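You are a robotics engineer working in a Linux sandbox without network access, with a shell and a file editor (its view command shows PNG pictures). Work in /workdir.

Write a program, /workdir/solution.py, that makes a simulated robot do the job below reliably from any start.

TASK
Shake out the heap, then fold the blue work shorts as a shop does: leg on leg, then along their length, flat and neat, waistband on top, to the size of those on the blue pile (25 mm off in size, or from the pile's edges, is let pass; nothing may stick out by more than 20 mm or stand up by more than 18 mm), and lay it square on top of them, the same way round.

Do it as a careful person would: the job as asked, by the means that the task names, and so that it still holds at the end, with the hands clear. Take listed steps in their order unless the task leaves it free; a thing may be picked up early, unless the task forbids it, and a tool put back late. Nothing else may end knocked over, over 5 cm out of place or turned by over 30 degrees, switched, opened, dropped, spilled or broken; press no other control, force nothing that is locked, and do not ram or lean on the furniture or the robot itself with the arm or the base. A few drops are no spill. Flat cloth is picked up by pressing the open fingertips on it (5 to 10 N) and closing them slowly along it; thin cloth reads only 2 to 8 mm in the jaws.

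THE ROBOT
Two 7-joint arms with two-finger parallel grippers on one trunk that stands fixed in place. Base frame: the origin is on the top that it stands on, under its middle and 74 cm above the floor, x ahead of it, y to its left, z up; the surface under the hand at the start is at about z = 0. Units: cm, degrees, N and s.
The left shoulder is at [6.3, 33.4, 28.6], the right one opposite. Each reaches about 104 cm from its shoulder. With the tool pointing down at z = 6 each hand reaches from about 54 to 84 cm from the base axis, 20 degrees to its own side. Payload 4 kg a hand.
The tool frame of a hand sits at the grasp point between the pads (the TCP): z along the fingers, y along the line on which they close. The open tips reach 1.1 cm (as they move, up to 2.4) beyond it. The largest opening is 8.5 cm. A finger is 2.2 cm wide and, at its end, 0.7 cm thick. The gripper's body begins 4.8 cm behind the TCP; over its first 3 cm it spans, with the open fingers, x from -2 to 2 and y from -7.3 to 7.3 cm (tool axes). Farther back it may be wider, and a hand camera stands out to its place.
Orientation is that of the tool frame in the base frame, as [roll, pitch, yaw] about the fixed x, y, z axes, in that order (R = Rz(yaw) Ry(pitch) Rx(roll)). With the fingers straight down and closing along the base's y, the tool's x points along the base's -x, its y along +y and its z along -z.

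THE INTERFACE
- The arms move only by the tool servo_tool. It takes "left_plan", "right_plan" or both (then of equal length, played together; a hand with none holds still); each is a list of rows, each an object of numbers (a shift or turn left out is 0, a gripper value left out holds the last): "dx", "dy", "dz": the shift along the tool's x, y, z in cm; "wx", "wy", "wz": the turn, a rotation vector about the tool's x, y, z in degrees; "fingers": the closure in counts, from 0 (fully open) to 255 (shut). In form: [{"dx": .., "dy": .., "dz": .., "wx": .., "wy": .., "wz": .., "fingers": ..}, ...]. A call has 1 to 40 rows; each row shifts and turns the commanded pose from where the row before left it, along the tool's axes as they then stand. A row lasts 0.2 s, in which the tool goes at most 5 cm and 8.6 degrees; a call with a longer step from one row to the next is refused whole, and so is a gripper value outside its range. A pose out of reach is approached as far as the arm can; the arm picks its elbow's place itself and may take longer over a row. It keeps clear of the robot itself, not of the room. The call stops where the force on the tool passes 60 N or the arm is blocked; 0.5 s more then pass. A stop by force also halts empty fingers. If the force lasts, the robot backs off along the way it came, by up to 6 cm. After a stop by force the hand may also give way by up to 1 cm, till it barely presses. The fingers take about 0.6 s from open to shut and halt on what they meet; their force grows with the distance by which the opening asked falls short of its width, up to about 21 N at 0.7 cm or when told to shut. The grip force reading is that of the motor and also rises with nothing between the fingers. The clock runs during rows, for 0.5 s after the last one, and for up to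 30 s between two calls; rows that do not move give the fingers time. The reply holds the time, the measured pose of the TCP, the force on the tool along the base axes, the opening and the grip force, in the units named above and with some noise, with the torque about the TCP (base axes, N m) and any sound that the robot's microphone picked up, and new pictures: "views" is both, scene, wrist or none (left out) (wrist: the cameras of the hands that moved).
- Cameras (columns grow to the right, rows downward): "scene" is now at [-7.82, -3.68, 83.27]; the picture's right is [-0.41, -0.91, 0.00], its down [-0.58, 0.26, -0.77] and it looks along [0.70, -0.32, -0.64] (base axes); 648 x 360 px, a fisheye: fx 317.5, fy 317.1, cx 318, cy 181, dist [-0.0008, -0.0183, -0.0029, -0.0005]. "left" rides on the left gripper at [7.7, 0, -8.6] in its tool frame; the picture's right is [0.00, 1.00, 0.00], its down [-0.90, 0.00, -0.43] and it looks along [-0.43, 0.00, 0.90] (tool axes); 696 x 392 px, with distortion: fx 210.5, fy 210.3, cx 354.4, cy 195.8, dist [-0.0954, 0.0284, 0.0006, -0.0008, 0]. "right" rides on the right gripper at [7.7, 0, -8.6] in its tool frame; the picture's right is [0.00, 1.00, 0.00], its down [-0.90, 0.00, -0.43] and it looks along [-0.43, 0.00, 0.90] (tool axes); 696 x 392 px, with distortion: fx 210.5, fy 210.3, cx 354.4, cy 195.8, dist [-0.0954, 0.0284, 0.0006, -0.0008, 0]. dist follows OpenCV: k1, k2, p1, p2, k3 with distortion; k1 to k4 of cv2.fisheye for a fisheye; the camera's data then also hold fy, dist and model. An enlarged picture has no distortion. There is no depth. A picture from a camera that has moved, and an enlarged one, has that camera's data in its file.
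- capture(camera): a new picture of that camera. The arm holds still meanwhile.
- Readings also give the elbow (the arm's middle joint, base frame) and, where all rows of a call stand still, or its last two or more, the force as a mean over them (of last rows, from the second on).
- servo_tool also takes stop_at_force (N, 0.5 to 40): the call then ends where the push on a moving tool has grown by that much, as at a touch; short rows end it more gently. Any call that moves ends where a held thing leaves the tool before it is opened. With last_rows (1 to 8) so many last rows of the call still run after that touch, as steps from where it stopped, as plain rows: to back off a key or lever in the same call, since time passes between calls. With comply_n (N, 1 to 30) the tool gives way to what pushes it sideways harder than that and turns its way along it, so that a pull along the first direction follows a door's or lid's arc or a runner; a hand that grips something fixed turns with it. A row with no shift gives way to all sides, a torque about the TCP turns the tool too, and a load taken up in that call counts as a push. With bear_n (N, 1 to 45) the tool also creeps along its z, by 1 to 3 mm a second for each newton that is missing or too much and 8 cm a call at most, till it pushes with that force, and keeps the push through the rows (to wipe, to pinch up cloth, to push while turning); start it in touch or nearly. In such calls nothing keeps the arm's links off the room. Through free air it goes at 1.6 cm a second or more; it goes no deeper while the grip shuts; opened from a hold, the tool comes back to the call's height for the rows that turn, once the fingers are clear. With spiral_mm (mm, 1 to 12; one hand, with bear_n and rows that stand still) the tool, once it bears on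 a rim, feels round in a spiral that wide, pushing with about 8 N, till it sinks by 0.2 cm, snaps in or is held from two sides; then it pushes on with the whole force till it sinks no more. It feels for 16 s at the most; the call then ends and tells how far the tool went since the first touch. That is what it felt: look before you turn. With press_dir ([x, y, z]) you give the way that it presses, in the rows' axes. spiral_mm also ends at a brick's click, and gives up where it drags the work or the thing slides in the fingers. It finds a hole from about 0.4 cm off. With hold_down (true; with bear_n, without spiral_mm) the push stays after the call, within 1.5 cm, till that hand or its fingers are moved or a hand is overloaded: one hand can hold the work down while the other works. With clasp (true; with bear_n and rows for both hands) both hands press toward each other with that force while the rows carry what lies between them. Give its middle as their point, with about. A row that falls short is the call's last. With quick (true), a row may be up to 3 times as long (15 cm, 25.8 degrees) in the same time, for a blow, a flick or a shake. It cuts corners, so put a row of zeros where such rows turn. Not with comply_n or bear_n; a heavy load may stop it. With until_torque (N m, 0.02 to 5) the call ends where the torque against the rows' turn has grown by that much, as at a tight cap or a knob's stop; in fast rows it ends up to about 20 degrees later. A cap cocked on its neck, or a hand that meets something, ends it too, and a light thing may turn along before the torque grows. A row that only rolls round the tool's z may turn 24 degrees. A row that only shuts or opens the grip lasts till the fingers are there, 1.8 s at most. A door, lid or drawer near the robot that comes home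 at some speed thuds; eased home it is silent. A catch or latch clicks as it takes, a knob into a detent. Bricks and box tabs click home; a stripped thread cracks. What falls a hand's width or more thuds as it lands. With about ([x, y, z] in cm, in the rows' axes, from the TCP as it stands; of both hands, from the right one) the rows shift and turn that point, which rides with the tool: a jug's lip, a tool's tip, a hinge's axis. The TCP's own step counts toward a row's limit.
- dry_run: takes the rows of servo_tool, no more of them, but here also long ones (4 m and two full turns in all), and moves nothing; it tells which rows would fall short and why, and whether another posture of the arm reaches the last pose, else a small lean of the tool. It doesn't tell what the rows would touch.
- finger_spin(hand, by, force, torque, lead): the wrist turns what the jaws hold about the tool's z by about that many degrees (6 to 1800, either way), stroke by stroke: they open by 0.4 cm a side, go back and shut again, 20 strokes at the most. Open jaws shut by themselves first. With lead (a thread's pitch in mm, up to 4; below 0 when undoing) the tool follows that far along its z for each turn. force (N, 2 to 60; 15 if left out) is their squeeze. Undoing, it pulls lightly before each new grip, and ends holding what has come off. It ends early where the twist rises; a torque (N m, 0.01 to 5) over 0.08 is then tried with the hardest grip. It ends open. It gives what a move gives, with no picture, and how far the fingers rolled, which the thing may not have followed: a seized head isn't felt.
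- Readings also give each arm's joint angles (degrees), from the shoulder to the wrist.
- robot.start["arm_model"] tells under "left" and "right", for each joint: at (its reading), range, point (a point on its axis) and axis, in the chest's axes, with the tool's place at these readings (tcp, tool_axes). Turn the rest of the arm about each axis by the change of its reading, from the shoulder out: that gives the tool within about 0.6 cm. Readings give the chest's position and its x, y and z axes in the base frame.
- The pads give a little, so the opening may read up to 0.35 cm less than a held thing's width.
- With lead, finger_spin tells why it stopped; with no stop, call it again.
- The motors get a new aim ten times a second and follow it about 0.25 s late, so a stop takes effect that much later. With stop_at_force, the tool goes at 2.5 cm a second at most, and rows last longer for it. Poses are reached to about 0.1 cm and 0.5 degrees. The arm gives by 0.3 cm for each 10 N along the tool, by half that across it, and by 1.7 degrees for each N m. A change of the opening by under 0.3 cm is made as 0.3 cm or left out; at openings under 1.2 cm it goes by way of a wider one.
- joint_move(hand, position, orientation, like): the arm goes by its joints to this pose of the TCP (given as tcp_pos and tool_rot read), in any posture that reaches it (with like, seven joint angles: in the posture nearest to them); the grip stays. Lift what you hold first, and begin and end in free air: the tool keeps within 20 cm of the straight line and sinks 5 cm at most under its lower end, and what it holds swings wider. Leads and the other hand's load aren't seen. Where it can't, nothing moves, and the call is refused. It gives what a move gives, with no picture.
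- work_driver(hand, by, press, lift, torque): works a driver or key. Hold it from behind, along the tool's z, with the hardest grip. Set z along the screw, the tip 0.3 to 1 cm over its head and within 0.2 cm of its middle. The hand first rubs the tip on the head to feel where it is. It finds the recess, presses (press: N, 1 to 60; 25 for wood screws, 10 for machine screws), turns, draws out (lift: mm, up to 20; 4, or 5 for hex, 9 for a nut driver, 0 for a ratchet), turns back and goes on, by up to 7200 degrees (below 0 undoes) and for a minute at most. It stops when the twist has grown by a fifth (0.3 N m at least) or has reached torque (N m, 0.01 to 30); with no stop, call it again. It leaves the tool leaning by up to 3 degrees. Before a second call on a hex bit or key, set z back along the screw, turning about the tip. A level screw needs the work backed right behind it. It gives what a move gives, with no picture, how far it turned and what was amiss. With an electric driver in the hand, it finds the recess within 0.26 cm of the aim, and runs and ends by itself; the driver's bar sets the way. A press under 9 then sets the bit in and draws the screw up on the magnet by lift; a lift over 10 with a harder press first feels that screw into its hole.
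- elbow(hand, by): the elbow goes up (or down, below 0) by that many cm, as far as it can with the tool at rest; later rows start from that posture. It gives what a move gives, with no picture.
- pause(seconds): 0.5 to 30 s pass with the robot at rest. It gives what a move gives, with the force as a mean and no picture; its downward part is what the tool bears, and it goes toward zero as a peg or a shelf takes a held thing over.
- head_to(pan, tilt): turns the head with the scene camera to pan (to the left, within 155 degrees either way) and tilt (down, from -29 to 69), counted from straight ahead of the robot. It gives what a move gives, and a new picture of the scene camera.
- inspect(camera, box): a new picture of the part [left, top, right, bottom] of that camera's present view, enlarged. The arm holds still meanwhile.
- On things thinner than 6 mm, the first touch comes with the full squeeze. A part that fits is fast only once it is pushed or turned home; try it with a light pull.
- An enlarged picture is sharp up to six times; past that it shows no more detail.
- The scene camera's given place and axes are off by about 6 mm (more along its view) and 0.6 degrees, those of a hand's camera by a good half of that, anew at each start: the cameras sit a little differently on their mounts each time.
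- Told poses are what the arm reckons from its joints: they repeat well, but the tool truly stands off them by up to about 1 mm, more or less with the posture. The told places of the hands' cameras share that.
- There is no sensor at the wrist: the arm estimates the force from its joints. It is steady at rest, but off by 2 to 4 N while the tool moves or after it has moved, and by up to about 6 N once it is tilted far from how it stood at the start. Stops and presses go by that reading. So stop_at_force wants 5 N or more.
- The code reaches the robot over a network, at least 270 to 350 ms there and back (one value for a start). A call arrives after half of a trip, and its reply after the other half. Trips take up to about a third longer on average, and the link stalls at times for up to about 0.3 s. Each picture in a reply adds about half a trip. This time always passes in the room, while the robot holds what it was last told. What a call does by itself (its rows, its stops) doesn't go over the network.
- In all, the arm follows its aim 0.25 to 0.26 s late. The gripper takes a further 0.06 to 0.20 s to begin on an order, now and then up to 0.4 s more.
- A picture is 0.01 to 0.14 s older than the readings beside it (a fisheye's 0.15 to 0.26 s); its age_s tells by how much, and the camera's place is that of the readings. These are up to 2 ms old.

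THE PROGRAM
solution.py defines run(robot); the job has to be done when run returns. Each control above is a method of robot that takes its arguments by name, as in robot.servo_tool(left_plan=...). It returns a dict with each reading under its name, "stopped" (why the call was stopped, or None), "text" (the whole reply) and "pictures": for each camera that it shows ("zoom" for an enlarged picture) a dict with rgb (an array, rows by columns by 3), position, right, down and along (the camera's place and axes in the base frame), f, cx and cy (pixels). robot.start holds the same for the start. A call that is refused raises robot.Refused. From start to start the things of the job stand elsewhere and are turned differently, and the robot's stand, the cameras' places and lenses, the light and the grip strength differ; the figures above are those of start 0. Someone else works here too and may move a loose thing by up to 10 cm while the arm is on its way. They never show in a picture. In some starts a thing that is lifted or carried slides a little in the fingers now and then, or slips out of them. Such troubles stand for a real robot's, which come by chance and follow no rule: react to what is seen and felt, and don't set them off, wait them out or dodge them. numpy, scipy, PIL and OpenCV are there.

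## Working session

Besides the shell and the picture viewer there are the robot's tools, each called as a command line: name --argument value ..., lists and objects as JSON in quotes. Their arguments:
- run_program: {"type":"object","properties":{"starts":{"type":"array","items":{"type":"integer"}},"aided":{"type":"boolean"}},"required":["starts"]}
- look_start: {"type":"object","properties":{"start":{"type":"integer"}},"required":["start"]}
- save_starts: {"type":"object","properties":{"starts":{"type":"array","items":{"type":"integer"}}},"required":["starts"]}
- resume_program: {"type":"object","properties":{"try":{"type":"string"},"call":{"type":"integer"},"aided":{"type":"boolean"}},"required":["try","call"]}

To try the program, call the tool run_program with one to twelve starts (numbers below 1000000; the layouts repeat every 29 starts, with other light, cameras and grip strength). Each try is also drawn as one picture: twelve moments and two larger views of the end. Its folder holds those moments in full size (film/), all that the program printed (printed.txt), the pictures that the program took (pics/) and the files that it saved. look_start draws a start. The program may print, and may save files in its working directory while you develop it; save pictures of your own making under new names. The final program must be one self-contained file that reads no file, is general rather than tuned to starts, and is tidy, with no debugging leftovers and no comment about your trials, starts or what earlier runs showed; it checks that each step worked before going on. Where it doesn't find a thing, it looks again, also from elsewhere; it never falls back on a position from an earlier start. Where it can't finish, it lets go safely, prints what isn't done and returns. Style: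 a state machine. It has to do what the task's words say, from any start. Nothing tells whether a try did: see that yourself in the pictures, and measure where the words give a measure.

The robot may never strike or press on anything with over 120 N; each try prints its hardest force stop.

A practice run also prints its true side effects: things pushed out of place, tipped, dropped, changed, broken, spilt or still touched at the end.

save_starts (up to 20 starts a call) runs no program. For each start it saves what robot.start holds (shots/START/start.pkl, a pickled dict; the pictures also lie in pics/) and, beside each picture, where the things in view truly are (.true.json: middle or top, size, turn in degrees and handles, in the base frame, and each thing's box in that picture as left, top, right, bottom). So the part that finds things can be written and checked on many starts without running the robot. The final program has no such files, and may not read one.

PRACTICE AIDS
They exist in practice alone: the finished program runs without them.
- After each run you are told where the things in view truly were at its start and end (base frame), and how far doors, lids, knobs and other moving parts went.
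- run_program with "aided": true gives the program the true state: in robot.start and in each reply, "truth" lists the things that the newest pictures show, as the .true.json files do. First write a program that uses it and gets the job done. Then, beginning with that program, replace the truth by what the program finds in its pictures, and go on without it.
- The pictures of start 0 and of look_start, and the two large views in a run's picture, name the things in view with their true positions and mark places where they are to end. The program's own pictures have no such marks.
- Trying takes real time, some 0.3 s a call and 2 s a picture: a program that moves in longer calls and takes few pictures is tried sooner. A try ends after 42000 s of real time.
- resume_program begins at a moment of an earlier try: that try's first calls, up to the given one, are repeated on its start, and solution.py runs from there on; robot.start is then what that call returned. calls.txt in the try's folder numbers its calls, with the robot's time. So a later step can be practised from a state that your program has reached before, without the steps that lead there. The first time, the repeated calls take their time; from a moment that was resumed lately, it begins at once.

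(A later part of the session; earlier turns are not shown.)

```bash
cd /workdir; cat solution.py | head -420
```

```text
"""Shake out a pair of shorts, fold them twice and lay them on the pile.

The shorts pass from hand to hand by their lowest corner till they hang by both
hems, which brings the waistband out. By that they are shaken and laid open. Hung
by their middle line they fall leg on leg; hung by their cross fold they are laid
on the pile and patted flat. Job holds the states.

Units are cm and degrees, in the robot's base frame.
"""
import functools
import itertools

import cv2
import numpy as np
from scipy.ndimage import binary_fill_holes, gaussian_filter1d, map_coordinates, median_filter
from scipy.optimize import least_squares
from scipy.spatial.transform import Rotation

HANDS = ("left", "right")
SIDE = {"left": 1, "right": -1}
OTHER = {"left": "right", "right": "left"}

# Outline of a folded pair: first axis from the middle fold to the side seam,
# second axis from the cross fold to the waistband.
FOLDED = np.array([(-15.5, -12.4), (11.2, -12.7), (13.4, 6.5), (5.7, 6.7),
                   (3.7, 9.7), (3.7, 13.8), (-15.1, 14.0)])
PILE_SIZE, PILE_TOP = (31.7, 27.8), 3.2
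WAIST, LENGTH = 37.4, 45.7          # of the shorts when they lie open
LIGHT_PINCH = 3.4   # an opening that gathers only the top layer
TIP = 2.4           # the shut fingertips reach this far beyond the tool point


# ---------------------------------------------------------------- geometry

def unit(v):
    v = np.asarray(v, float)
    return v / (np.linalg.norm(v) + 1e-12)


def dist(a, b):
    return np.linalg.norm(np.asarray(a, float) - b, axis=-1)


def heading(angle):
    return np.array([np.cos(np.radians(angle)), np.sin(np.radians(angle))])


def bearing(v):
    return float(np.degrees(np.arctan2(v[1], v[0])))


def wrap(angle, period=360):
    return (angle + period / 2) % period - period / 2


def short_of(value, least):
    return np.maximum(least - value, 0)


def placed(shape, origin, angle):
    """Points of a shape whose first axis is laid along the given angle."""
    shape = np.asarray(shape, float)
    return (np.asarray(origin) + shape[..., :1] * heading(angle)
            + shape[..., 1:] * heading(angle + 90))


def local(points, origin, angle):
    """The inverse of placed()."""
    d = np.asarray(points, float) - origin
    return np.stack([d @ heading(angle), d @ heading(angle + 90)], -1)


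def lifted(points, z):
    points = np.asarray(points, float)
    return np.concatenate([points, np.full(points.shape[:-1] + (1,), float(z))], -1)


def outline(polygon, spacing=0.5):
    """Evenly spaced points round a polygon."""
    ends = zip(polygon, np.roll(polygon, -1, 0))
    return np.vstack([np.linspace(a, b, max(1, int(dist(a, b) / spacing)), endpoint=False)
                      for a, b in ends])


# ---------------------------------------------------------------- plan grid

RES = 0.25
CORNER = np.array([105.0, 95.0])
GRID = np.stack(np.meshgrid(CORNER[0] - RES * np.arange(440),
                            CORNER[1] - RES * np.arange(760), indexing="ij"), -1)


def cell(points):
    """Column and row of points in the plan grid."""
    return ((CORNER - np.asarray(points, float)) / RES)[..., ::-1]


def value_at(field, points):
    c = cell(points).reshape(-1, 2)
    values = map_coordinates(field, [c[:, 1], c[:, 0]], order=1, mode="nearest")
    return values.reshape(np.shape(points)[:-1])


def disc(radius):
    size = 2 * int(round(radius / RES)) + 1
    return cv2.getStructuringElement(cv2.MORPH_ELLIPSE, (size, size))


def depth(mask):
    """Signed distance to a mask's border, positive inside."""
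    inside = cv2.distanceTransform(mask.astype("u1"), cv2.DIST_L2, 5)
    outside = cv2.distanceTransform((~mask).astype("u1"), cv2.DIST_L2, 5)
    return RES * np.clip(np.where(mask, inside - 0.5, 0.5 - outside), -999, 999)


def grown(mask, by):
    return depth(mask) > -by


def opened(mask, radius):
    return cv2.morphologyEx(mask.astype("u1"), cv2.MORPH_OPEN, disc(radius)) > 0


def filled(polygon):
    mask = np.zeros(GRID.shape[:2], "u1")
    cv2.fillPoly(mask, [np.round(cell(polygon) * 8).astype("i4")], 1, shift=3)
    return mask > 0


def border(mask):
    """Evenly spaced points round a mask, and the inward normals there."""
    rings = cv2.findContours(mask.astype("u1"), cv2.RETR_EXTERNAL, cv2.CHAIN_APPROX_NONE)[0]
    columns, rows = max(rings, key=len)[::4, 0].T
    points = gaussian_filter1d(outline(GRID[rows, columns], RES), 6, axis=0, mode="wrap")
    along = np.roll(points, -1, 0) - np.roll(points, 1, 0)
    return points, along[:, ::-1] * [-1, 1] / (np.linalg.norm(along, axis=1, keepdims=True) + 1e-9)


def area(mask):
    return mask.sum() * RES ** 2


def blobs(mask, least):
    """The connected parts of a mask with at least that area, largest first."""
    _, labels, stats, _ = cv2.connectedComponentsWithStats(mask.astype("u1"))
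    order = 1 + np.argsort(-stats[1:, 4])
    return [labels == i for i in order if stats[i, 4] * RES ** 2 >= least]


# ---------------------------------------------------------------- pictures

def project(picture, points):
    """Pixels of points in a picture, and which of them lie inside it."""
    d = np.asarray(points, float) - picture["position"]
    x, y, z = (d @ np.asarray(picture[axis]) for axis in ("right", "down", "along"))
    k = picture.get("dist")
    if k is not None and picture.get("model") == "fisheye":
        r = np.hypot(x, y) + 1e-9
        t = np.arctan2(r, z)
        gain = t * np.polyval([k[3], k[2], k[1], k[0], 1], t * t) / r
        u, v, seen = x * gain, y * gain, t < 1.1
    else:
        seen = z > 0.5
        u, v = x / np.maximum(z, 0.5), y / np.maximum(z, 0.5)
        if k is not None:
            r2 = u * u + v * v
            seen = seen & (r2 < 5)
            gain = np.polyval([k[4], k[1], k[0], 1], r2)
            u, v = (u * gain + 2 * k[2] * u * v + k[3] * (r2 + 2 * u * u),
                    v * gain + 2 * k[3] * u * v + k[2] * (r2 + 2 * v * v))
    u = u * picture["f"] + picture["cx"]
    v = v * picture.get("fy", picture["f"]) + picture["cy"]
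    rows, columns = picture["rgb"].shape[:2]
    seen = seen & (u >= 0) & (u <= columns - 1) & (v >= 0) & (v <= rows - 1)
    return np.stack([u, v], -1), seen


def sample(picture, image, points):
    """An image's values where its picture shows a 2-d array of points."""
    pixels, seen = project(picture, points)
    pixels = np.where(seen[..., None], pixels, -9).astype("f4")
    return cv2.remap(image, pixels[..., 0], pixels[..., 1], cv2.INTER_LINEAR), seen


def blueness(picture, blur=1.0):
    rgb = cv2.GaussianBlur(picture["rgb"].astype("f4"), (0, 0), blur)
    return (rgb[..., 2] - rgb[..., 0]) / (rgb.sum(-1) + 15)


def plan_blueness(picture, z):
    return sample(picture, blueness(picture), lifted(GRID, z))


def cast(picture, points, z):
    """Where the camera's rays through points meet the level z."""
    eye = np.asarray(picture["position"], float)
    d = np.asarray(points, float) - eye
    return eye[:2] + d[..., :2] * ((z - eye[2]) / np.minimum(d[..., 2:], -1.0))


def corrected(picture, error):
    """A picture with its camera moved by a shift and a turn in its own axes."""
    axes = np.array([picture[axis] for axis in ("right", "down", "along")], float).T
    right, down, along = (axes @ Rotation.from_rotvec(error[3:], degrees=True).as_matrix()).T
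    return dict(picture, position=picture["position"] + axes @ error[:3],
                right=right, down=down, along=along)


def find_pads(picture, tcp, axes):
    """A point on the shut jaws and the point where the picture seems to show it.

    The mark is the pair of light pads between the dark fingers.
    """
    step = 0.05
    face = np.sign(axes[:, 0] @ (picture["position"] - tcp))
    origin = tcp + TIP * axes[:, 2] + 1.1 * face * axes[:, 0]
    z, y = np.meshgrid(np.arange(-4.2, -0.9, step), np.arange(-1.15, 1.16, step), indexing="ij")
    mark = ((z > -3.6) & (abs(y) > 0.07) & (abs(y) < 0.58)).astype("f4")
    z, y = np.meshgrid(np.arange(-7.2, 2.1, step), np.arange(-4.15, 4.16, step), indexing="ij")
    points = origin + z[..., None] * axes[:, 2] + y[..., None] * axes[:, 1]
    grey, _ = sample(picture, picture["rgb"].astype("f4").mean(-1), points)
    match = cv2.matchTemplate(grey, cv2.GaussianBlur(mark, (0, 0), 1.2), cv2.TM_CCOEFF_NORMED)
    _, best, _, (column, row) = cv2.minMaxLoc(match)
    if best < 0.8:
        return None
    return origin, origin + (row * step - 3) * axes[:, 2] + (column * step - 3) * axes[:, 1]


def camera_error(view, sightings):
    """The mounting error that explains where the pads were seen."""
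    def misfit(error):
        moved = corrected(view, error)
        off = [project(moved, true)[0] - project(view, seen)[0] for true, seen in sightings]
        return np.r_[np.ravel(off) / 0.3, error / [0.6, 0.6, 1.2, 0.6, 0.6, 0.6]]
    return least_squares(misfit, np.zeros(6), loss="soft_l1", f_scale=3).x


def tones(picture):
    """The blueness of the table's wood and of the cloth."""
    blue, seen = plan_blueness(picture, 0)
    wood = float(np.percentile(blue[seen & (dist(GRID, (26, 0)) < 12)], 40))
    near = seen & (GRID[..., 0] > 18) & (dist(GRID, (0, 0)) < 90)
    cloth = opened(near & (blue > wood + 0.17) & (blue < wood + 0.33), 5)
    return wood, float(np.percentile(blue[cloth], 60)) if cloth.any() else wood + 0.23


def find_table(picture, wood, hidden):
    """The corners of the table top: the rectangle best lined by steps from wood to dark."""
    blue, seen = plan_blueness(picture, 0)
    red = cv2.GaussianBlur(picture["rgb"][..., 0].astype("f4"), (0, 0), 0.7)
    light = sample(picture, np.log(red + 10), lifted(GRID, 0))[0]
    layers = np.dstack([light, blue, seen & ~hidden]).astype("f4")
    along, across = np.arange(-20, 115.0), np.arange(-95, 96.0)
    lattice = np.stack(np.meshgrid(along, across, indexing="ij"), -1)
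    fits = []
    for angle in np.arange(-70, 70.1, 1):
        where = cell(placed(lattice, (0, 0), angle)).astype("f4")
        turned = cv2.remap(layers, where, None, cv2.INTER_LINEAR)

        def edge(way, axis):
            inner, outer = np.roll(turned, way, axis), np.roll(turned, -way, axis)
            step = np.clip((inner[..., 0] - outer[..., 0]) / 0.25, 0, 1)
            counts = (inner[..., 1] < wood + 0.06) & (np.roll(outer, -way, axis)[..., 1] < wood + 0.17)
            return (step * counts - 0.2) * inner[..., 2] * outer[..., 2]

        lefts = np.where(across > 10, edge(1, 1).cumsum(0), -99)
        rights = np.where(across < -10, edge(-1, 1).cumsum(0), -99)
        fronts = edge(1, 0).cumsum(1)
        rows, left, right = np.arange(len(along)), lefts.argmax(1), rights.argmax(1)
        score = lefts[rows, left] + rights[rows, right] + fronts[rows, left] - fronts[rows, right]
        far = np.where(along > 45, score, -99).argmax()
        fits.append((score[far], angle, along[far], across[left[far]], across[right[far]]))
    _, angle, far, left, right = max(fits)
    return placed([(-20, right), (far, right), (far, left), (-20, left)], (0, 0), angle)


def fit_outline(shape, mask, hidden, guesses, foot=None):
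    """The (misfit, origin, angle) of a shape whose border best follows a mask's.

    The misfit is the share of the area in which the two differ. For a thick
    thing, foot tells where the picture shows the lower end of its sides.
    """
    field, blind = depth(mask), depth(hidden)
    rim = outline(shape)

    def offsets(x):
        points = placed(rim, x[:2], x[2])
        off = value_at(field, points)
        if foot is not None:
            off = np.minimum(off, value_at(field, foot(points)))
        return np.where(value_at(blind, points) > -1, 0.3, off)

    def misfit(x):
        return area((filled(placed(shape, x[:2], x[2])) ^ mask) & ~hidden) / max(area(mask), 1)

    fits = [least_squares(offsets, guess, loss="cauchy", f_scale=0.5, max_nfev=25).x
            for guess in sorted(guesses, key=misfit)[:5]]
    best = min(fits, key=misfit)
    return misfit(best), best[:2], wrap(best[2])


def find_pile(picture, parts, hidden):
    """The (misfit, centre, angle) of the pile, from the pieces of cloth seen at its top's level."""
    def foot(points):
        return cast(picture, lifted(points, PILE_TOP / 2), PILE_TOP)

    fits = [(1.0, np.zeros(2), 0.0)]
    for part in parts:
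        part = binary_fill_holes(part)
        middle = GRID[part].mean(0)
        guesses = [np.r_[middle - placed((-2.5, -1), (0, 0), a), a] for a in range(0, 360, 10)]
        fits.append(fit_outline(FOLDED, part, hidden, guesses, foot))
    return min(fits, key=lambda fit: fit[0])


def shadow(picture, rods, z):
    """What rods (end, end, radius) hide of the level z in a picture."""
    eye = np.asarray(picture["position"], float)
    rays = lifted(GRID[::2, ::2], z) - eye
    rays /= np.linalg.norm(rays, axis=-1, keepdims=True)
    hidden = np.zeros(rays.shape[:2], bool)
    for a, b, radius in rods:
        for point in np.linspace(a, b, 2 + int(dist(a, b) / 4)) - eye:
            hidden |= rays @ point > np.sqrt(max(point @ point - radius ** 2, 0))
    return hidden.repeat(2, 0).repeat(2, 1)


# ---------------------------------------------------------------- arms
#
# A pose is [x, y, z, yaw, lean_x, lean_y]: the place of the shut fingertips, the
# side on which the hand's camera stands, and where the fingers point off the plumb.

UPPER_ARM, FOREARM, HAND = 42.1, 31.4, 33.4
CURL = (20, 40), (0, 1.35)      # leans of a hand, and how far held cloth then runs ahead of its tips
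DOWN = np.diag([1.0, -1.0, -1.0])
# The knuckles and the camera's corners, from the fingertips, in the tool's axes.
BULGES = np.array([(0, 7, -8.5), (0, -7, -8.5), (10, 4, -10), (10, -4, -10)])


def shoulder(hand):
    return np.array([6.0, 33.0 * SIDE[hand], 28.6])


def tool_axes(pose):
    lean = Rotation.from_rotvec([pose[5], -pose[4], 0], degrees=True)
    return (lean * Rotation.from_euler("z", pose[3], degrees=True)).as_matrix() @ DOWN


def posture(hand, tip, leans):
    """For each lean: how far the arm is from being at ease, and its upper arm's angle from upright."""
    size = np.linalg.norm(leans, axis=-1, keepdims=True) + 1e-9
    axis = np.concatenate([np.sin(np.radians(size)) * leans / size, -np.cos(np.radians(size))], -1)
    wrist = tip - HAND * axis - shoulder(hand)
    span, out = np.linalg.norm(wrist, axis=-1), np.linalg.norm(wrist[..., :2], axis=-1)
    rise = np.arctan2(wrist[..., 2], out)

    def corner(side, other):
        return np.arccos(np.clip((side ** 2 + span ** 2 - other ** 2) / (2 * side * span), -1, 1))

    slope = rise - corner(FOREARM, UPPER_ARM)
    along = np.cos(slope) * (wrist[..., :2] * axis[..., :2]).sum(-1) / out + np.sin(slope) * axis[..., 2]
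    bend = np.degrees(np.arccos(np.clip(along, -1, 1)))
    return (np.maximum.reduce([0 * span, span - 70.5, 30 - span, 15 - out, (bend - 106) / 2]),
            90 - np.degrees(rise + corner(UPPER_ARM, FOREARM)))


def eased(hand, pose, way=None):
    """The pose with the least added lean, along a given way or else the arm's, that is at ease.

    An upright upper arm is shunned too, as the arm winds itself up there.
    """
    pose = np.array(pose, float)
    if way is None:
        way = unit(pose[:2] - shoulder(hand)[:2])
    amounts = np.arange(-60, 101.0)
    leans = pose[4:] + amounts[:, None] * way
    strain, tilt = posture(hand, pose[:3], leans)
    pose[4:] = leans[np.argmin(100 * strain + 3 * short_of(tilt, 9) + abs(amounts))]
    return pose


def aloft(hand, xy, z, yaw):
    return eased(hand, np.r_[xy, z, yaw, 0, 0])


def level(hand, xy, z, yaw):
    """A pose with both fingertips at the height z, leaning no more than the reach needs.

    A hand that must lean far stays higher, so that no other part of it comes lower.
    """
    pose = eased(hand, np.r_[xy, z, yaw, 0, 0], heading(yaw))
    if np.hypot(*pose[4:]) > 50 or posture(hand, pose[:3], pose[4:])[0] > 0.5:
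        pose = aloft(hand, xy, z, yaw)
    up = tool_axes(pose)[2]
    pose[2] += max(1.1 * np.hypot(*up[:2]), -(BULGES @ up).min() - 0.5)
    return pose


def raised(pose, by):
    return pose + [0, 0, by, 0, 0, 0]


def shifted(pose, by):
    return pose + np.r_[by, 0, 0, 0, 0]


def closure(opening):
    return int(round(255 * (1 - opening / 8.5)))


class Setback(Exception):
    """A step didn't work; the cloth has to be taken up afresh."""


class Arms:
    """The two arms, moved along poses."""

    def __init__(self, robot):
        self.robot = robot
        self.poses = {}
```

```bash
cd /workdir; grep -n "doesn't hold" -B14 -A6 solution.py | head -150; head -c 1500 runs/047_start157/calls.txt; wc runs/047_start15[478]/calls.txt runs/047_start165/calls.txt
```

```text
671-        """A stop is harmless only if it is for cloth that left a hand, and no hand has lost its hold by that."""
672-        if reply["stopped"]:
673-            if "left the tool" not in reply["stopped"]:
674-                raise Setback("a move was stopped: " + reply["stopped"])
675-            self.check_hold(self.holding)
676-
677-    def check_clear(self, hands):
678-        for hand in hands:
679-            if np.linalg.norm(self.reply[hand + "_ft_force"]) > 26:
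680-                raise Setback("the %s hand met something" % hand)
681-
682-    def check_hold(self, hands=HANDS):
683-        for hand in hands:
684-            if not self.holds(hand):
685:                raise Setback("the %s hand doesn't hold the cloth" % hand)
686-
687-
688-class Grip:
689-    """A pinch: its place and yaw, and the openings before and after."""
690-
691-    def __init__(self, place, yaw, opening, rest=0.0):
1 5.9 s joint_move
2 16.1 s joint_move
3 18.2 s head_to
4 21.0 s servo_tool
5 21.3 s inspect
6 21.9 s inspect
7 24.1 s servo_tool
8 24.5 s inspect
9 25.0 s inspect
10 28.5 s servo_tool
11 29.8 s capture
12 30.8 s inspect
13 37.6 s capture
14 41.8 s servo_tool
15 46.9 s servo_tool
16 52.2 s servo_tool
17 56.3 s servo_tool
18 56.6 s capture
19 59.3 s elbow
20 64.5 s servo_tool
21 64.9 s inspect
22 70.2 s servo_tool
23 74.4 s servo_tool
24 79.0 s servo_tool
25 82.9 s servo_tool
26 84.9 s servo_tool
27 89.4 s servo_tool
28 90.5 s servo_tool
29 93.2 s servo_tool
30 96.8 s servo_tool
31 97.1 s inspect
32 102.2 s servo_tool
33 106.7 s servo_tool
34 109.0 s servo_tool
35 111.3 s servo_tool
36 112.4 s servo_tool
37 115.3 s servo_tool
38 119.7 s servo_tool
39 121.8 s elbow
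40 122.2 s inspect
41 125.0 s servo_tool
42 128.0 s servo_tool
43 132.0 s servo_tool
44 134.3 s servo_tool
45 135.8 s servo_tool
46 138.2 s joint_move
47 142.6 s servo_tool
48 147.3 s servo_tool
49 147.6 s capture
50 152.6 s servo_tool
51 152.9 s inspect
52 157.6 s servo_tool
53 168.3 s servo_tool
54 172.9 s servo_tool
55 176.9 s servo_tool
56 179.0 s servo_tool
57 184.2 s servo_tool
58 185.3 s servo_tool
59 187.9 s servo_tool
60 191.8 s servo_tool
61 194.0 s elbow
62 194.3 s inspect
63 196.8 s servo_tool
64 200.0 s servo_tool
65 204.3 s servo_tool
66 208.5 s servo_tool
67 213.2 s servo_tool
68 215.2 s servo_tool
69 220.7 s servo_tool
70 221.7 s servo_tool
71 224.4 s servo_tool
72 228.9 s servo_tool
73 230.7 s elbow
  240   960  5248 runs/047_start154/calls.txt
  172   688  3679 runs/047_start157/calls.txt
  175   700  3772 runs/047_start158/calls.txt
  198   792  4278 runs/047_start165/calls.txt
  785  3140 16977 total
```

```bash
cd /workdir; cut -c1-110 runs/047_start157/calls.txt | tr '\n' ';' | sed 's/  */ /g'; echo; ls runs/047_start157/pics | grep png | tr '\n' ' '
```

```text
1 5.9 s joint_move;2 16.1 s joint_move;3 18.2 s head_to;4 21.0 s servo_tool;5 21.3 s inspect;6 21.9 s inspect;7 24.1 s servo_tool;8 24.5 s inspect;9 25.0 s inspect;10 28.5 s servo_tool;11 29.8 s capture;12 30.8 s inspect;13 37.6 s capture;14 41.8 s servo_tool;15 46.9 s servo_tool;16 52.2 s servo_tool;17 56.3 s servo_tool;18 56.6 s capture;19 59.3 s elbow;20 64.5 s servo_tool;21 64.9 s inspect;22 70.2 s servo_tool;23 74.4 s servo_tool;24 79.0 s servo_tool;25 82.9 s servo_tool;26 84.9 s servo_tool;27 89.4 s servo_tool;28 90.5 s servo_tool;29 93.2 s servo_tool;30 96.8 s servo_tool;31 97.1 s inspect;32 102.2 s servo_tool;33 106.7 s servo_tool;34 109.0 s servo_tool;35 111.3 s servo_tool;36 112.4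 s servo_tool;37 115.3 s servo_tool;38 119.7 s servo_tool;39 121.8 s elbow;40 122.2 s inspect;41 125.0 s servo_tool;42 128.0 s servo_tool;43 132.0 s servo_tool;44 134.3 s servo_tool;45 135.8 s servo_tool;46 138.2 s joint_move;47 142.6 s servo_tool;48 147.3 s servo_tool;49 147.6 s capture;50 152.6 s servo_tool;51 152.9 s inspect;52 157.6 s servo_tool;53 168.3 s servo_tool;54 172.9 s servo_tool;55 176.9 s servo_tool;56 179.0 s servo_tool;57 184.2 s servo_tool;58 185.3 s servo_tool;59 187.9 s servo_tool;60 191.8 s servo_tool;61 194.0 s elbow;62 194.3 s inspect;63 196.8 s servo_tool;64 200.0 s servo_tool;65 204.3 s servo_tool;66 208.5 s servo_tool;67 213.2 s servo_tool;68 215.2 s servo_tool;69 220.7 s servo_tool;70 221.7 s servo_tool;71 224.4 s servo_tool;72 228.9 s servo_tool;73 230.7 s elbow;74 231.1 s inspect;75 234.0 s servo_tool;76 239.0 s servo_tool;77 243.6 s servo_tool;78 244.0 s capture;79 248.8 s servo_tool;80 249.2 s inspect;81 253.5 s servo_tool;82 257.8 s servo_tool;83 262.6 s servo_tool;84 266.6 s servo_tool;85 269.2 s servo_tool;86 274.7 s servo_tool;87 275.8 s servo_tool;88 278.6 s servo_tool;89 283.2 s servo_tool;90 285.4 s elbow;91 285.7 s inspect;92 287.8 s servo_tool;93 291.1 s servo_tool;94 299.9 s servo_tool;95 303.9 s servo_tool;96 308.7 s servo_tool;97 311.3 s servo_tool;98 317.3 s servo_tool;99 318.4 s servo_tool;100 321.1 s servo_tool;101 325.1 s servo_tool;102 327.5 s elbow;103 327.9 s inspect;104 332.7 s servo_tool;105 337.4 s servo_tool;106 339.6 s servo_tool;107 341.5 s servo_tool;108 342.6 s servo_tool;109 345.2 s servo_tool;110 349.4 s servo_tool;111 349.9 s inspect;112 352.8 s servo_tool;113 356.2 s servo_tool;114 360.7 s servo_tool;115 365.2 s servo_tool;116 367.8 s servo_tool;117 372.8 s servo_tool;118 375.1 s servo_tool;119 379.2 s servo_tool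;120 380.7 s elbow;121 381.0 s inspect;122 386.3 s servo_tool;123 391.3 s servo_tool;124 394.4 s servo_tool;125 394.8 s inspect;126 399.4 s servo_tool;127 409.8 s servo_tool;128 411.1 s servo_tool;129 412.9 s elbow;130 415.8 s servo_tool;131 419.2 s servo_tool;132 422.8 s servo_tool;133 425.1 s servo_tool;134 429.4 s servo_tool;135 431.0 s elbow;136 433.4 s elbow;137 433.8 s inspect;138 434.8 s inspect;139 438.1 s servo_tool;140 438.5 s capture;141 439.1 s inspect;142 443.1 s servo_tool;143 448.1 s servo_tool;144 457.2 s servo_tool;145 460.5 s servo_tool;146 464.4 s servo_tool;147 469.0 s servo_tool;148 478.1 s servo_tool;149 479.6 s servo_tool;150 481.9 s servo_tool;151 484.0 s servo_tool;152 487.0 s servo_tool;153 488.9 s servo_tool;154 492.9 s servo_tool;155 496.4 s servo_tool;156 505.6 s servo_tool;157 514.5 s servo_tool;158 523.6 s servo_tool;159 532.5 s servo_tool;160 540.8 s servo_tool;161 544.5 s servo_tool;162 548.1 s servo_tool;163 558.3 s servo_tool;164 567.1 s servo_tool;165 576.1 s servo_tool;166 585.2 s servo_tool;167 591.2 s servo_tool;168 595.0 s servo_tool;169 597.7 s servo_tool;170 598.0 s capture;171 598.6 s inspect;172 601.9 s servo_tool;
000_left.png 000_right.png 000_scene.png 005_scene.png 007_zoom.png 008_zoom.png 011_zoom.png 012_zoom.png 014_scene.png 015_zoom.png 016_scene.png 023_scene.png 027_zoom.png 042_zoom.png 055_zoom.png 066_scene.png 068_zoom.png 083_zoom.png 098_zoom.png 103_scene.png 105_zoom.png 118_zoom.png 133_zoom.png 142_zoom.png 154_zoom.png 158_zoom.png 172_zoom.png 173_zoom.png 175_right.png 176_zoom.png 210_right.png 211_zoom.png 
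```

```bash
cd /workdir; sed -n 420,690p solution.py
```

```text
        self.poses = {}
        self.shut = dict.fromkeys(HANDS, False)
        self.latest = None      # the hand that pinched last
        self.holding = []       # the hands that should have held on through the last rows
        self.read(robot.start)

    def read(self, reply):
        self.reply = reply
        for hand in HANDS:
            axes = self.axes(hand)
            tip = self.tcp(hand) + TIP * axes[:, 2]
            lean = np.degrees(np.arccos(np.clip(-axes[2, 2], -1, 1))) * unit(axes[:2, 2])
            yaw = bearing((tool_axes([0, 0, 0, 0, *lean]) @ DOWN).T @ axes[:, 0])
            out = bearing(tip - shoulder(hand))
            self.poses[hand] = np.r_[tip, out + wrap(yaw - out), lean]
        return reply

    def tcp(self, hand):
        return np.array(self.reply[hand + "_tcp_pos"], float)

    def axes(self, hand):
        return Rotation.from_euler("xyz", self.reply[hand + "_tool_rot"], degrees=True).as_matrix()

    def xy(self, hand):
        return self.poses[hand][:2]

    def yaw(self, hand):
        return self.poses[hand][3]

    def width(self, hand):
        return self.reply[hand + "_width"]

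    def holds(self, hand):
        return self.shut[hand] and self.width(hand) > 0.12

    def span(self):
        return float(dist(self.poses["left"][:3], self.poses["right"][:3]))

    def links(self):
        """The arms' white links as rods (end, end, radius)."""
        rods = []
        for hand in HANDS:
            top, elbow = shoulder(hand), np.array(self.reply[hand + "_elbow"], float)
            wrist, flange = self.tcp(hand) - np.outer((31, 18), self.axes(hand)[:, 2])
            rods += [(top * [1, 1, 0], top, 6), (top, elbow, 7), (elbow, wrist, 6), (wrist, flange, 5.5)]
        return rods

    def grippers(self):
        """The dark grippers, with their cameras, as rods."""
        rods = []
        for hand in HANDS:
            tcp, (front, _, along) = self.tcp(hand), self.axes(hand).T
            palm = tcp - 9 * along
            rods += [(tcp - 18 * along, palm, 5.5), (palm, palm + 7 * front, 4), (palm, tcp, 3)]
        return rods

    def fingers(self, hand):
        """The open fingers as rods."""
        tcp, (_, across, along) = self.tcp(hand), self.axes(hand).T
        return [(tcp + side * 5 * across + 1.5 * along, tcp + side * 6 * across - 6 * along, 2)
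                for side in (1, -1)] + [(tcp - 6 * along - 5 * across, tcp - 6 * along + 5 * across, 2.5)]

    def rows(self, hand, poses, fingers):
        place, axes, rows = self.tcp(hand), self.axes(hand), []
        for i, pose in enumerate(poses):
            to_axes = tool_axes(pose)
            to_place = pose[:3] - TIP * to_axes[:, 2]
            turn = Rotation.from_matrix(axes.T @ to_axes).as_rotvec(degrees=True)
            row = dict(zip(("dx", "dy", "dz", "wx", "wy", "wz"),
                           map(float, np.r_[axes.T @ (to_place - place), turn])))
            if fingers is not None:
                counts = np.atleast_1d(fingers)
                row["fingers"] = int(counts[min(i, len(counts) - 1)])
                self.shut[hand] = row["fingers"] == 255
            rows.append(row)
            place, axes = to_place, to_axes
        return rows

    def play(self, paths, fingers=None, **options):
        """Runs one row for each pose. Fingers: counts for all hands, or by hand."""
        counts = fingers if isinstance(fingers, dict) else dict.fromkeys(paths, fingers)
        self.holding = [hand for hand in HANDS if self.holds(hand) and counts.get(hand) is None]
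        plans = {hand + "_plan": self.rows(hand, poses, counts.get(hand))
                 for hand, poses in paths.items()}
        return self.read(self.robot.servo_tool(**plans, **options))

    def route(self, stations, step):
        """Poses, one for each row, that lead the hands together through the stations."""
        turn = 7.5 if step < 5 else min(2.2 * step, 22)
        here = {hand: self.poses[hand] for station in stations for hand in station}
        paths = {hand: [] for hand in here}
        for station in stations:
            goal = {hand: np.asarray(station.get(hand, here[hand]), float) for hand in here}
            ts = np.linspace(0, 1, 41)
            fine = {hand: np.array([here[hand] + t * (goal[hand] - here[hand]) for t in ts])
                    for hand in here}
            for hand in here:
                fine[hand][1:] = [eased(hand, pose) if pose[2] > 7 else pose for pose in fine[hand][1:]]
                goal[hand] = fine[hand][-1]
            moves = np.array([np.diff(poses, axis=0) for poses in fine.values()])
            turns = np.linalg.norm(moves[..., 3:], axis=-1)
            shifts = np.linalg.norm(moves[..., :3], axis=-1) + TIP * np.radians(turns)
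            clock = np.r_[0, np.cumsum(np.maximum(shifts / step, turns / turn).max(0) + 1e-6)]
            ticks = np.linspace(0, clock[-1], int(np.ceil(clock[-1])) + 1)[1:]
            for hand in here:
                paths[hand] += list(np.stack([np.interp(ticks, clock, c) for c in fine[hand].T], -1))
            here = goal
        return paths

    def move(self, *stations, step=9.0, fingers=None):
        """Moves through stations, each a pose by hand, at step cm a row."""
        paths = self.route(stations, step)
        for _ in range(4):
            for first in range(0, len(next(iter(paths.values()))), 40):
                part = {hand: poses[first:first + 40] for hand, poses in paths.items()}
                reply = self.play(part, fingers, quick=step > 5 or first > 0)
                self.check_stop(reply)
                gaps = np.max([dist(np.array(poses)[:, :3], self.poses[hand][:3])
                               for hand, poses in part.items()], axis=0)
                short = gaps[-1] > 1.2 or reply["stopped"]
                if short:
                    break
            self.check_clear(paths)
            if not short:
                return
            self.raise_elbows()
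            rest = range(first + min(gaps.argmin() + 1, len(gaps) - 1), len(next(iter(paths.values()))))
            paths = self.route([{hand: poses[i] for hand, poses in paths.items()} for i in rest], step)
        if gaps[-1] > 4:
            raise Setback("an arm can't get where it should")

    def swing(self, start, goal):
        """Stations that lead free hands round their shoulders rather than close past them."""
        stations = [{} for _ in range(4)]
        for hand in goal:
            centre = shoulder(hand)[:2]
            a, b = start[hand][:2] - centre, goal[hand][:2] - centre
            for station, t in zip(stations, (0.25, 0.5, 0.75, 1)):
                pose = (1 - t) * start[hand] + t * goal[hand]
                pose[:2] = centre + (((1 - t) * np.hypot(*a) + t * np.hypot(*b))
                                     * heading((1 - t) * bearing(a) + t * bearing(b)))
                station[hand] = eased(hand, pose) if t < 1 else pose
        return stations

    def rest_pose(self, hand):
        return np.array([40.0, 56.0 * SIDE[hand], 26, 0, 0, 0])

    def unwind(self, hand, pose):
        """Goes to a pose by the joints, into the usual posture: elbow up and wrist unwound."""
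        axes, out = tool_axes(pose), bearing(pose[:3] - shoulder(hand))
        try:
            self.read(self.robot.joint_move(
                hand=hand, position=(pose[:3] - TIP * axes[:, 2]).tolist(),
                orientation=Rotation.from_matrix(axes).as_euler("xyz", degrees=True).tolist(),
                like=[-SIDE[hand] * out, 18, 0, 90, 0, 72, SIDE[hand] * out]))
        except self.robot.Refused:
            self.move(*self.swing(self.poses, {hand: pose}))

    def home(self, hands=HANDS):
        """Sends hands to their rest poses, first the one that is most on the other's side."""
        for hand in sorted(hands, key=lambda hand: SIDE[hand] * self.xy(hand)[1]):
            self.unwind(hand, self.rest_pose(hand))

    def twisted(self, hand):
        """Whether the arm has wound itself far from its usual posture."""
        joints = self.reply[hand + "_joint angles"]
        out = bearing(self.poses[hand][:3] - shoulder(hand))
        return abs(joints[0] + SIDE[hand] * out) > 80 or abs(joints[2]) > 100 or abs(joints[4]) > 80

    def raise_elbows(self):
        """Brings up an elbow that has drifted sideways; the hands stay where they are."""
        for hand in HANDS:
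            _, tilt, drift = self.reply[hand + "_joint angles"][:3]
            if tilt > 12 and 45 < abs(drift) < 100:
                self.read(self.robot.elbow(hand=hand, by=20))

    def lift(self, z, hands=HANDS):
        """A station straight above the hands, at z or higher."""
        return {hand: raised(self.poses[hand], max(0, z - self.poses[hand][2])) for hand in hands}

    def withdraw(self, hands=HANDS, fingers=None):
        """Straight up from the cloth, and out of the head camera's way."""
        up = self.lift(14, hands)
        self.move({hand: raised(self.poses[hand], 2) for hand in hands}, up,
                  *self.swing(up, {hand: self.rest_pose(hand) for hand in hands}), step=12, fingers=fingers)
        self.home([hand for hand in hands if self.twisted(hand)])

    def let_go(self, hands=HANDS, opening=5.0):
        self.play({hand: [self.poses[hand]] * 2 for hand in hands}, closure(opening))

    def reach(self, low, openings):
        """Brings free hands down on poses by hand, from above."""
        for hand in filter(self.twisted, low):
            self.move(self.lift(18, [hand]))
            self.home([hand])
        start = self.lift(12, low)
        self.move(start, *self.swing(start, {hand: raised(pose, 11) for hand, pose in low.items()}),
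                  *[{hand: raised(pose, z) for hand, pose in low.items()} for z in (4.6, 3, 1.4, 0, 0)],
                  fingers={hand: closure(openings[hand]) for hand in low})

    def pinch(self, grips, over=0.0, force=7):
        """Presses the open tips on the cloth and closes them slowly along it."""
        self.reach({hand: level(hand, grip.place, over + 0.5, grip.yaw) for hand, grip in grips.items()},
                   {hand: grip.opening for hand, grip in grips.items()})
        self.latest = next(iter(grips))
        for _ in range(2):
            stop = self.work_fingers(grips, np.r_[0, 0, 0, np.linspace(0, 1, 7)], force)["stopped"]
            if not stop:
                return
        self.let_go(grips)
        raise Setback("a pinch was stopped: " + stop)

    def work_fingers(self, grips, shares, force):
        """Moves the pressing fingertips through shares of their grips' closing."""
        return self.play({hand: [self.poses[hand]] * len(shares) for hand in grips},
                         {hand: [closure(grip.opening + share * (grip.rest - grip.opening)) for share in shares]
                          for hand, grip in grips.items()}, bear_n=force)

    def both_hold(self, least, most=(2, 2)):
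        """Whether what the left and the right hand hold is as thick as it should be."""
        return all(low < self.width(hand) < high for hand, low, high in zip(HANDS, least, most))

    def grasp(self, grips, least, most=(2, 2), over=0.0, force=8):
        """Pinches with both hands, and tells whether they hold the right thickness, also when lifted a little.

        If they don't, they spread the cloth out again and leave it.
        """
        self.pinch(grips, over, force)
        if self.both_hold(least):
            low = dict(self.poses)
            self.move(self.lift(3.5), step=3)
            if self.both_hold(least, most):
                return True
            self.move(low, step=3)
        self.work_fingers(grips, np.linspace(0.8, 0, 6), force)
        self.withdraw()
        return False

    def pat(self, hand, poses, opening):
        """Dabs the fingertips down on each pose in turn, and withdraws."""
        start = self.lift(12, [hand])
        self.move(start, *self.swing(start, {hand: raised(poses[0], 8)}), fingers=closure(opening))
        self.move(*[{hand: raised(pose, z)} for pose in poses for z in (6.5, 3.2, 1.1, 0, 0, 0, 4, 6.5)], step=7)
        self.withdraw([hand])

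    def shake(self, hands=HANDS, stroke=8):
        reply = self.play({hand: [raised(self.poses[hand], -stroke), self.poses[hand]] * 2
                           + [self.poses[hand]] * 2 for hand in hands}, quick=True)
        self.check_stop(reply)

    def check_stop(self, reply):
        """A stop is harmless only if it is for cloth that left a hand, and no hand has lost its hold by that."""
        if reply["stopped"]:
            if "left the tool" not in reply["stopped"]:
                raise Setback("a move was stopped: " + reply["stopped"])
            self.check_hold(self.holding)

    def check_clear(self, hands):
        for hand in hands:
            if np.linalg.norm(self.reply[hand + "_ft_force"]) > 26:
                raise Setback("the %s hand met something" % hand)

    def check_hold(self, hands=HANDS):
        for hand in hands:
            if not self.holds(hand):
                raise Setback("the %s hand doesn't hold the cloth" % hand)


class Grip:
    """A pinch: its place and yaw, and the openings before and after."""
```

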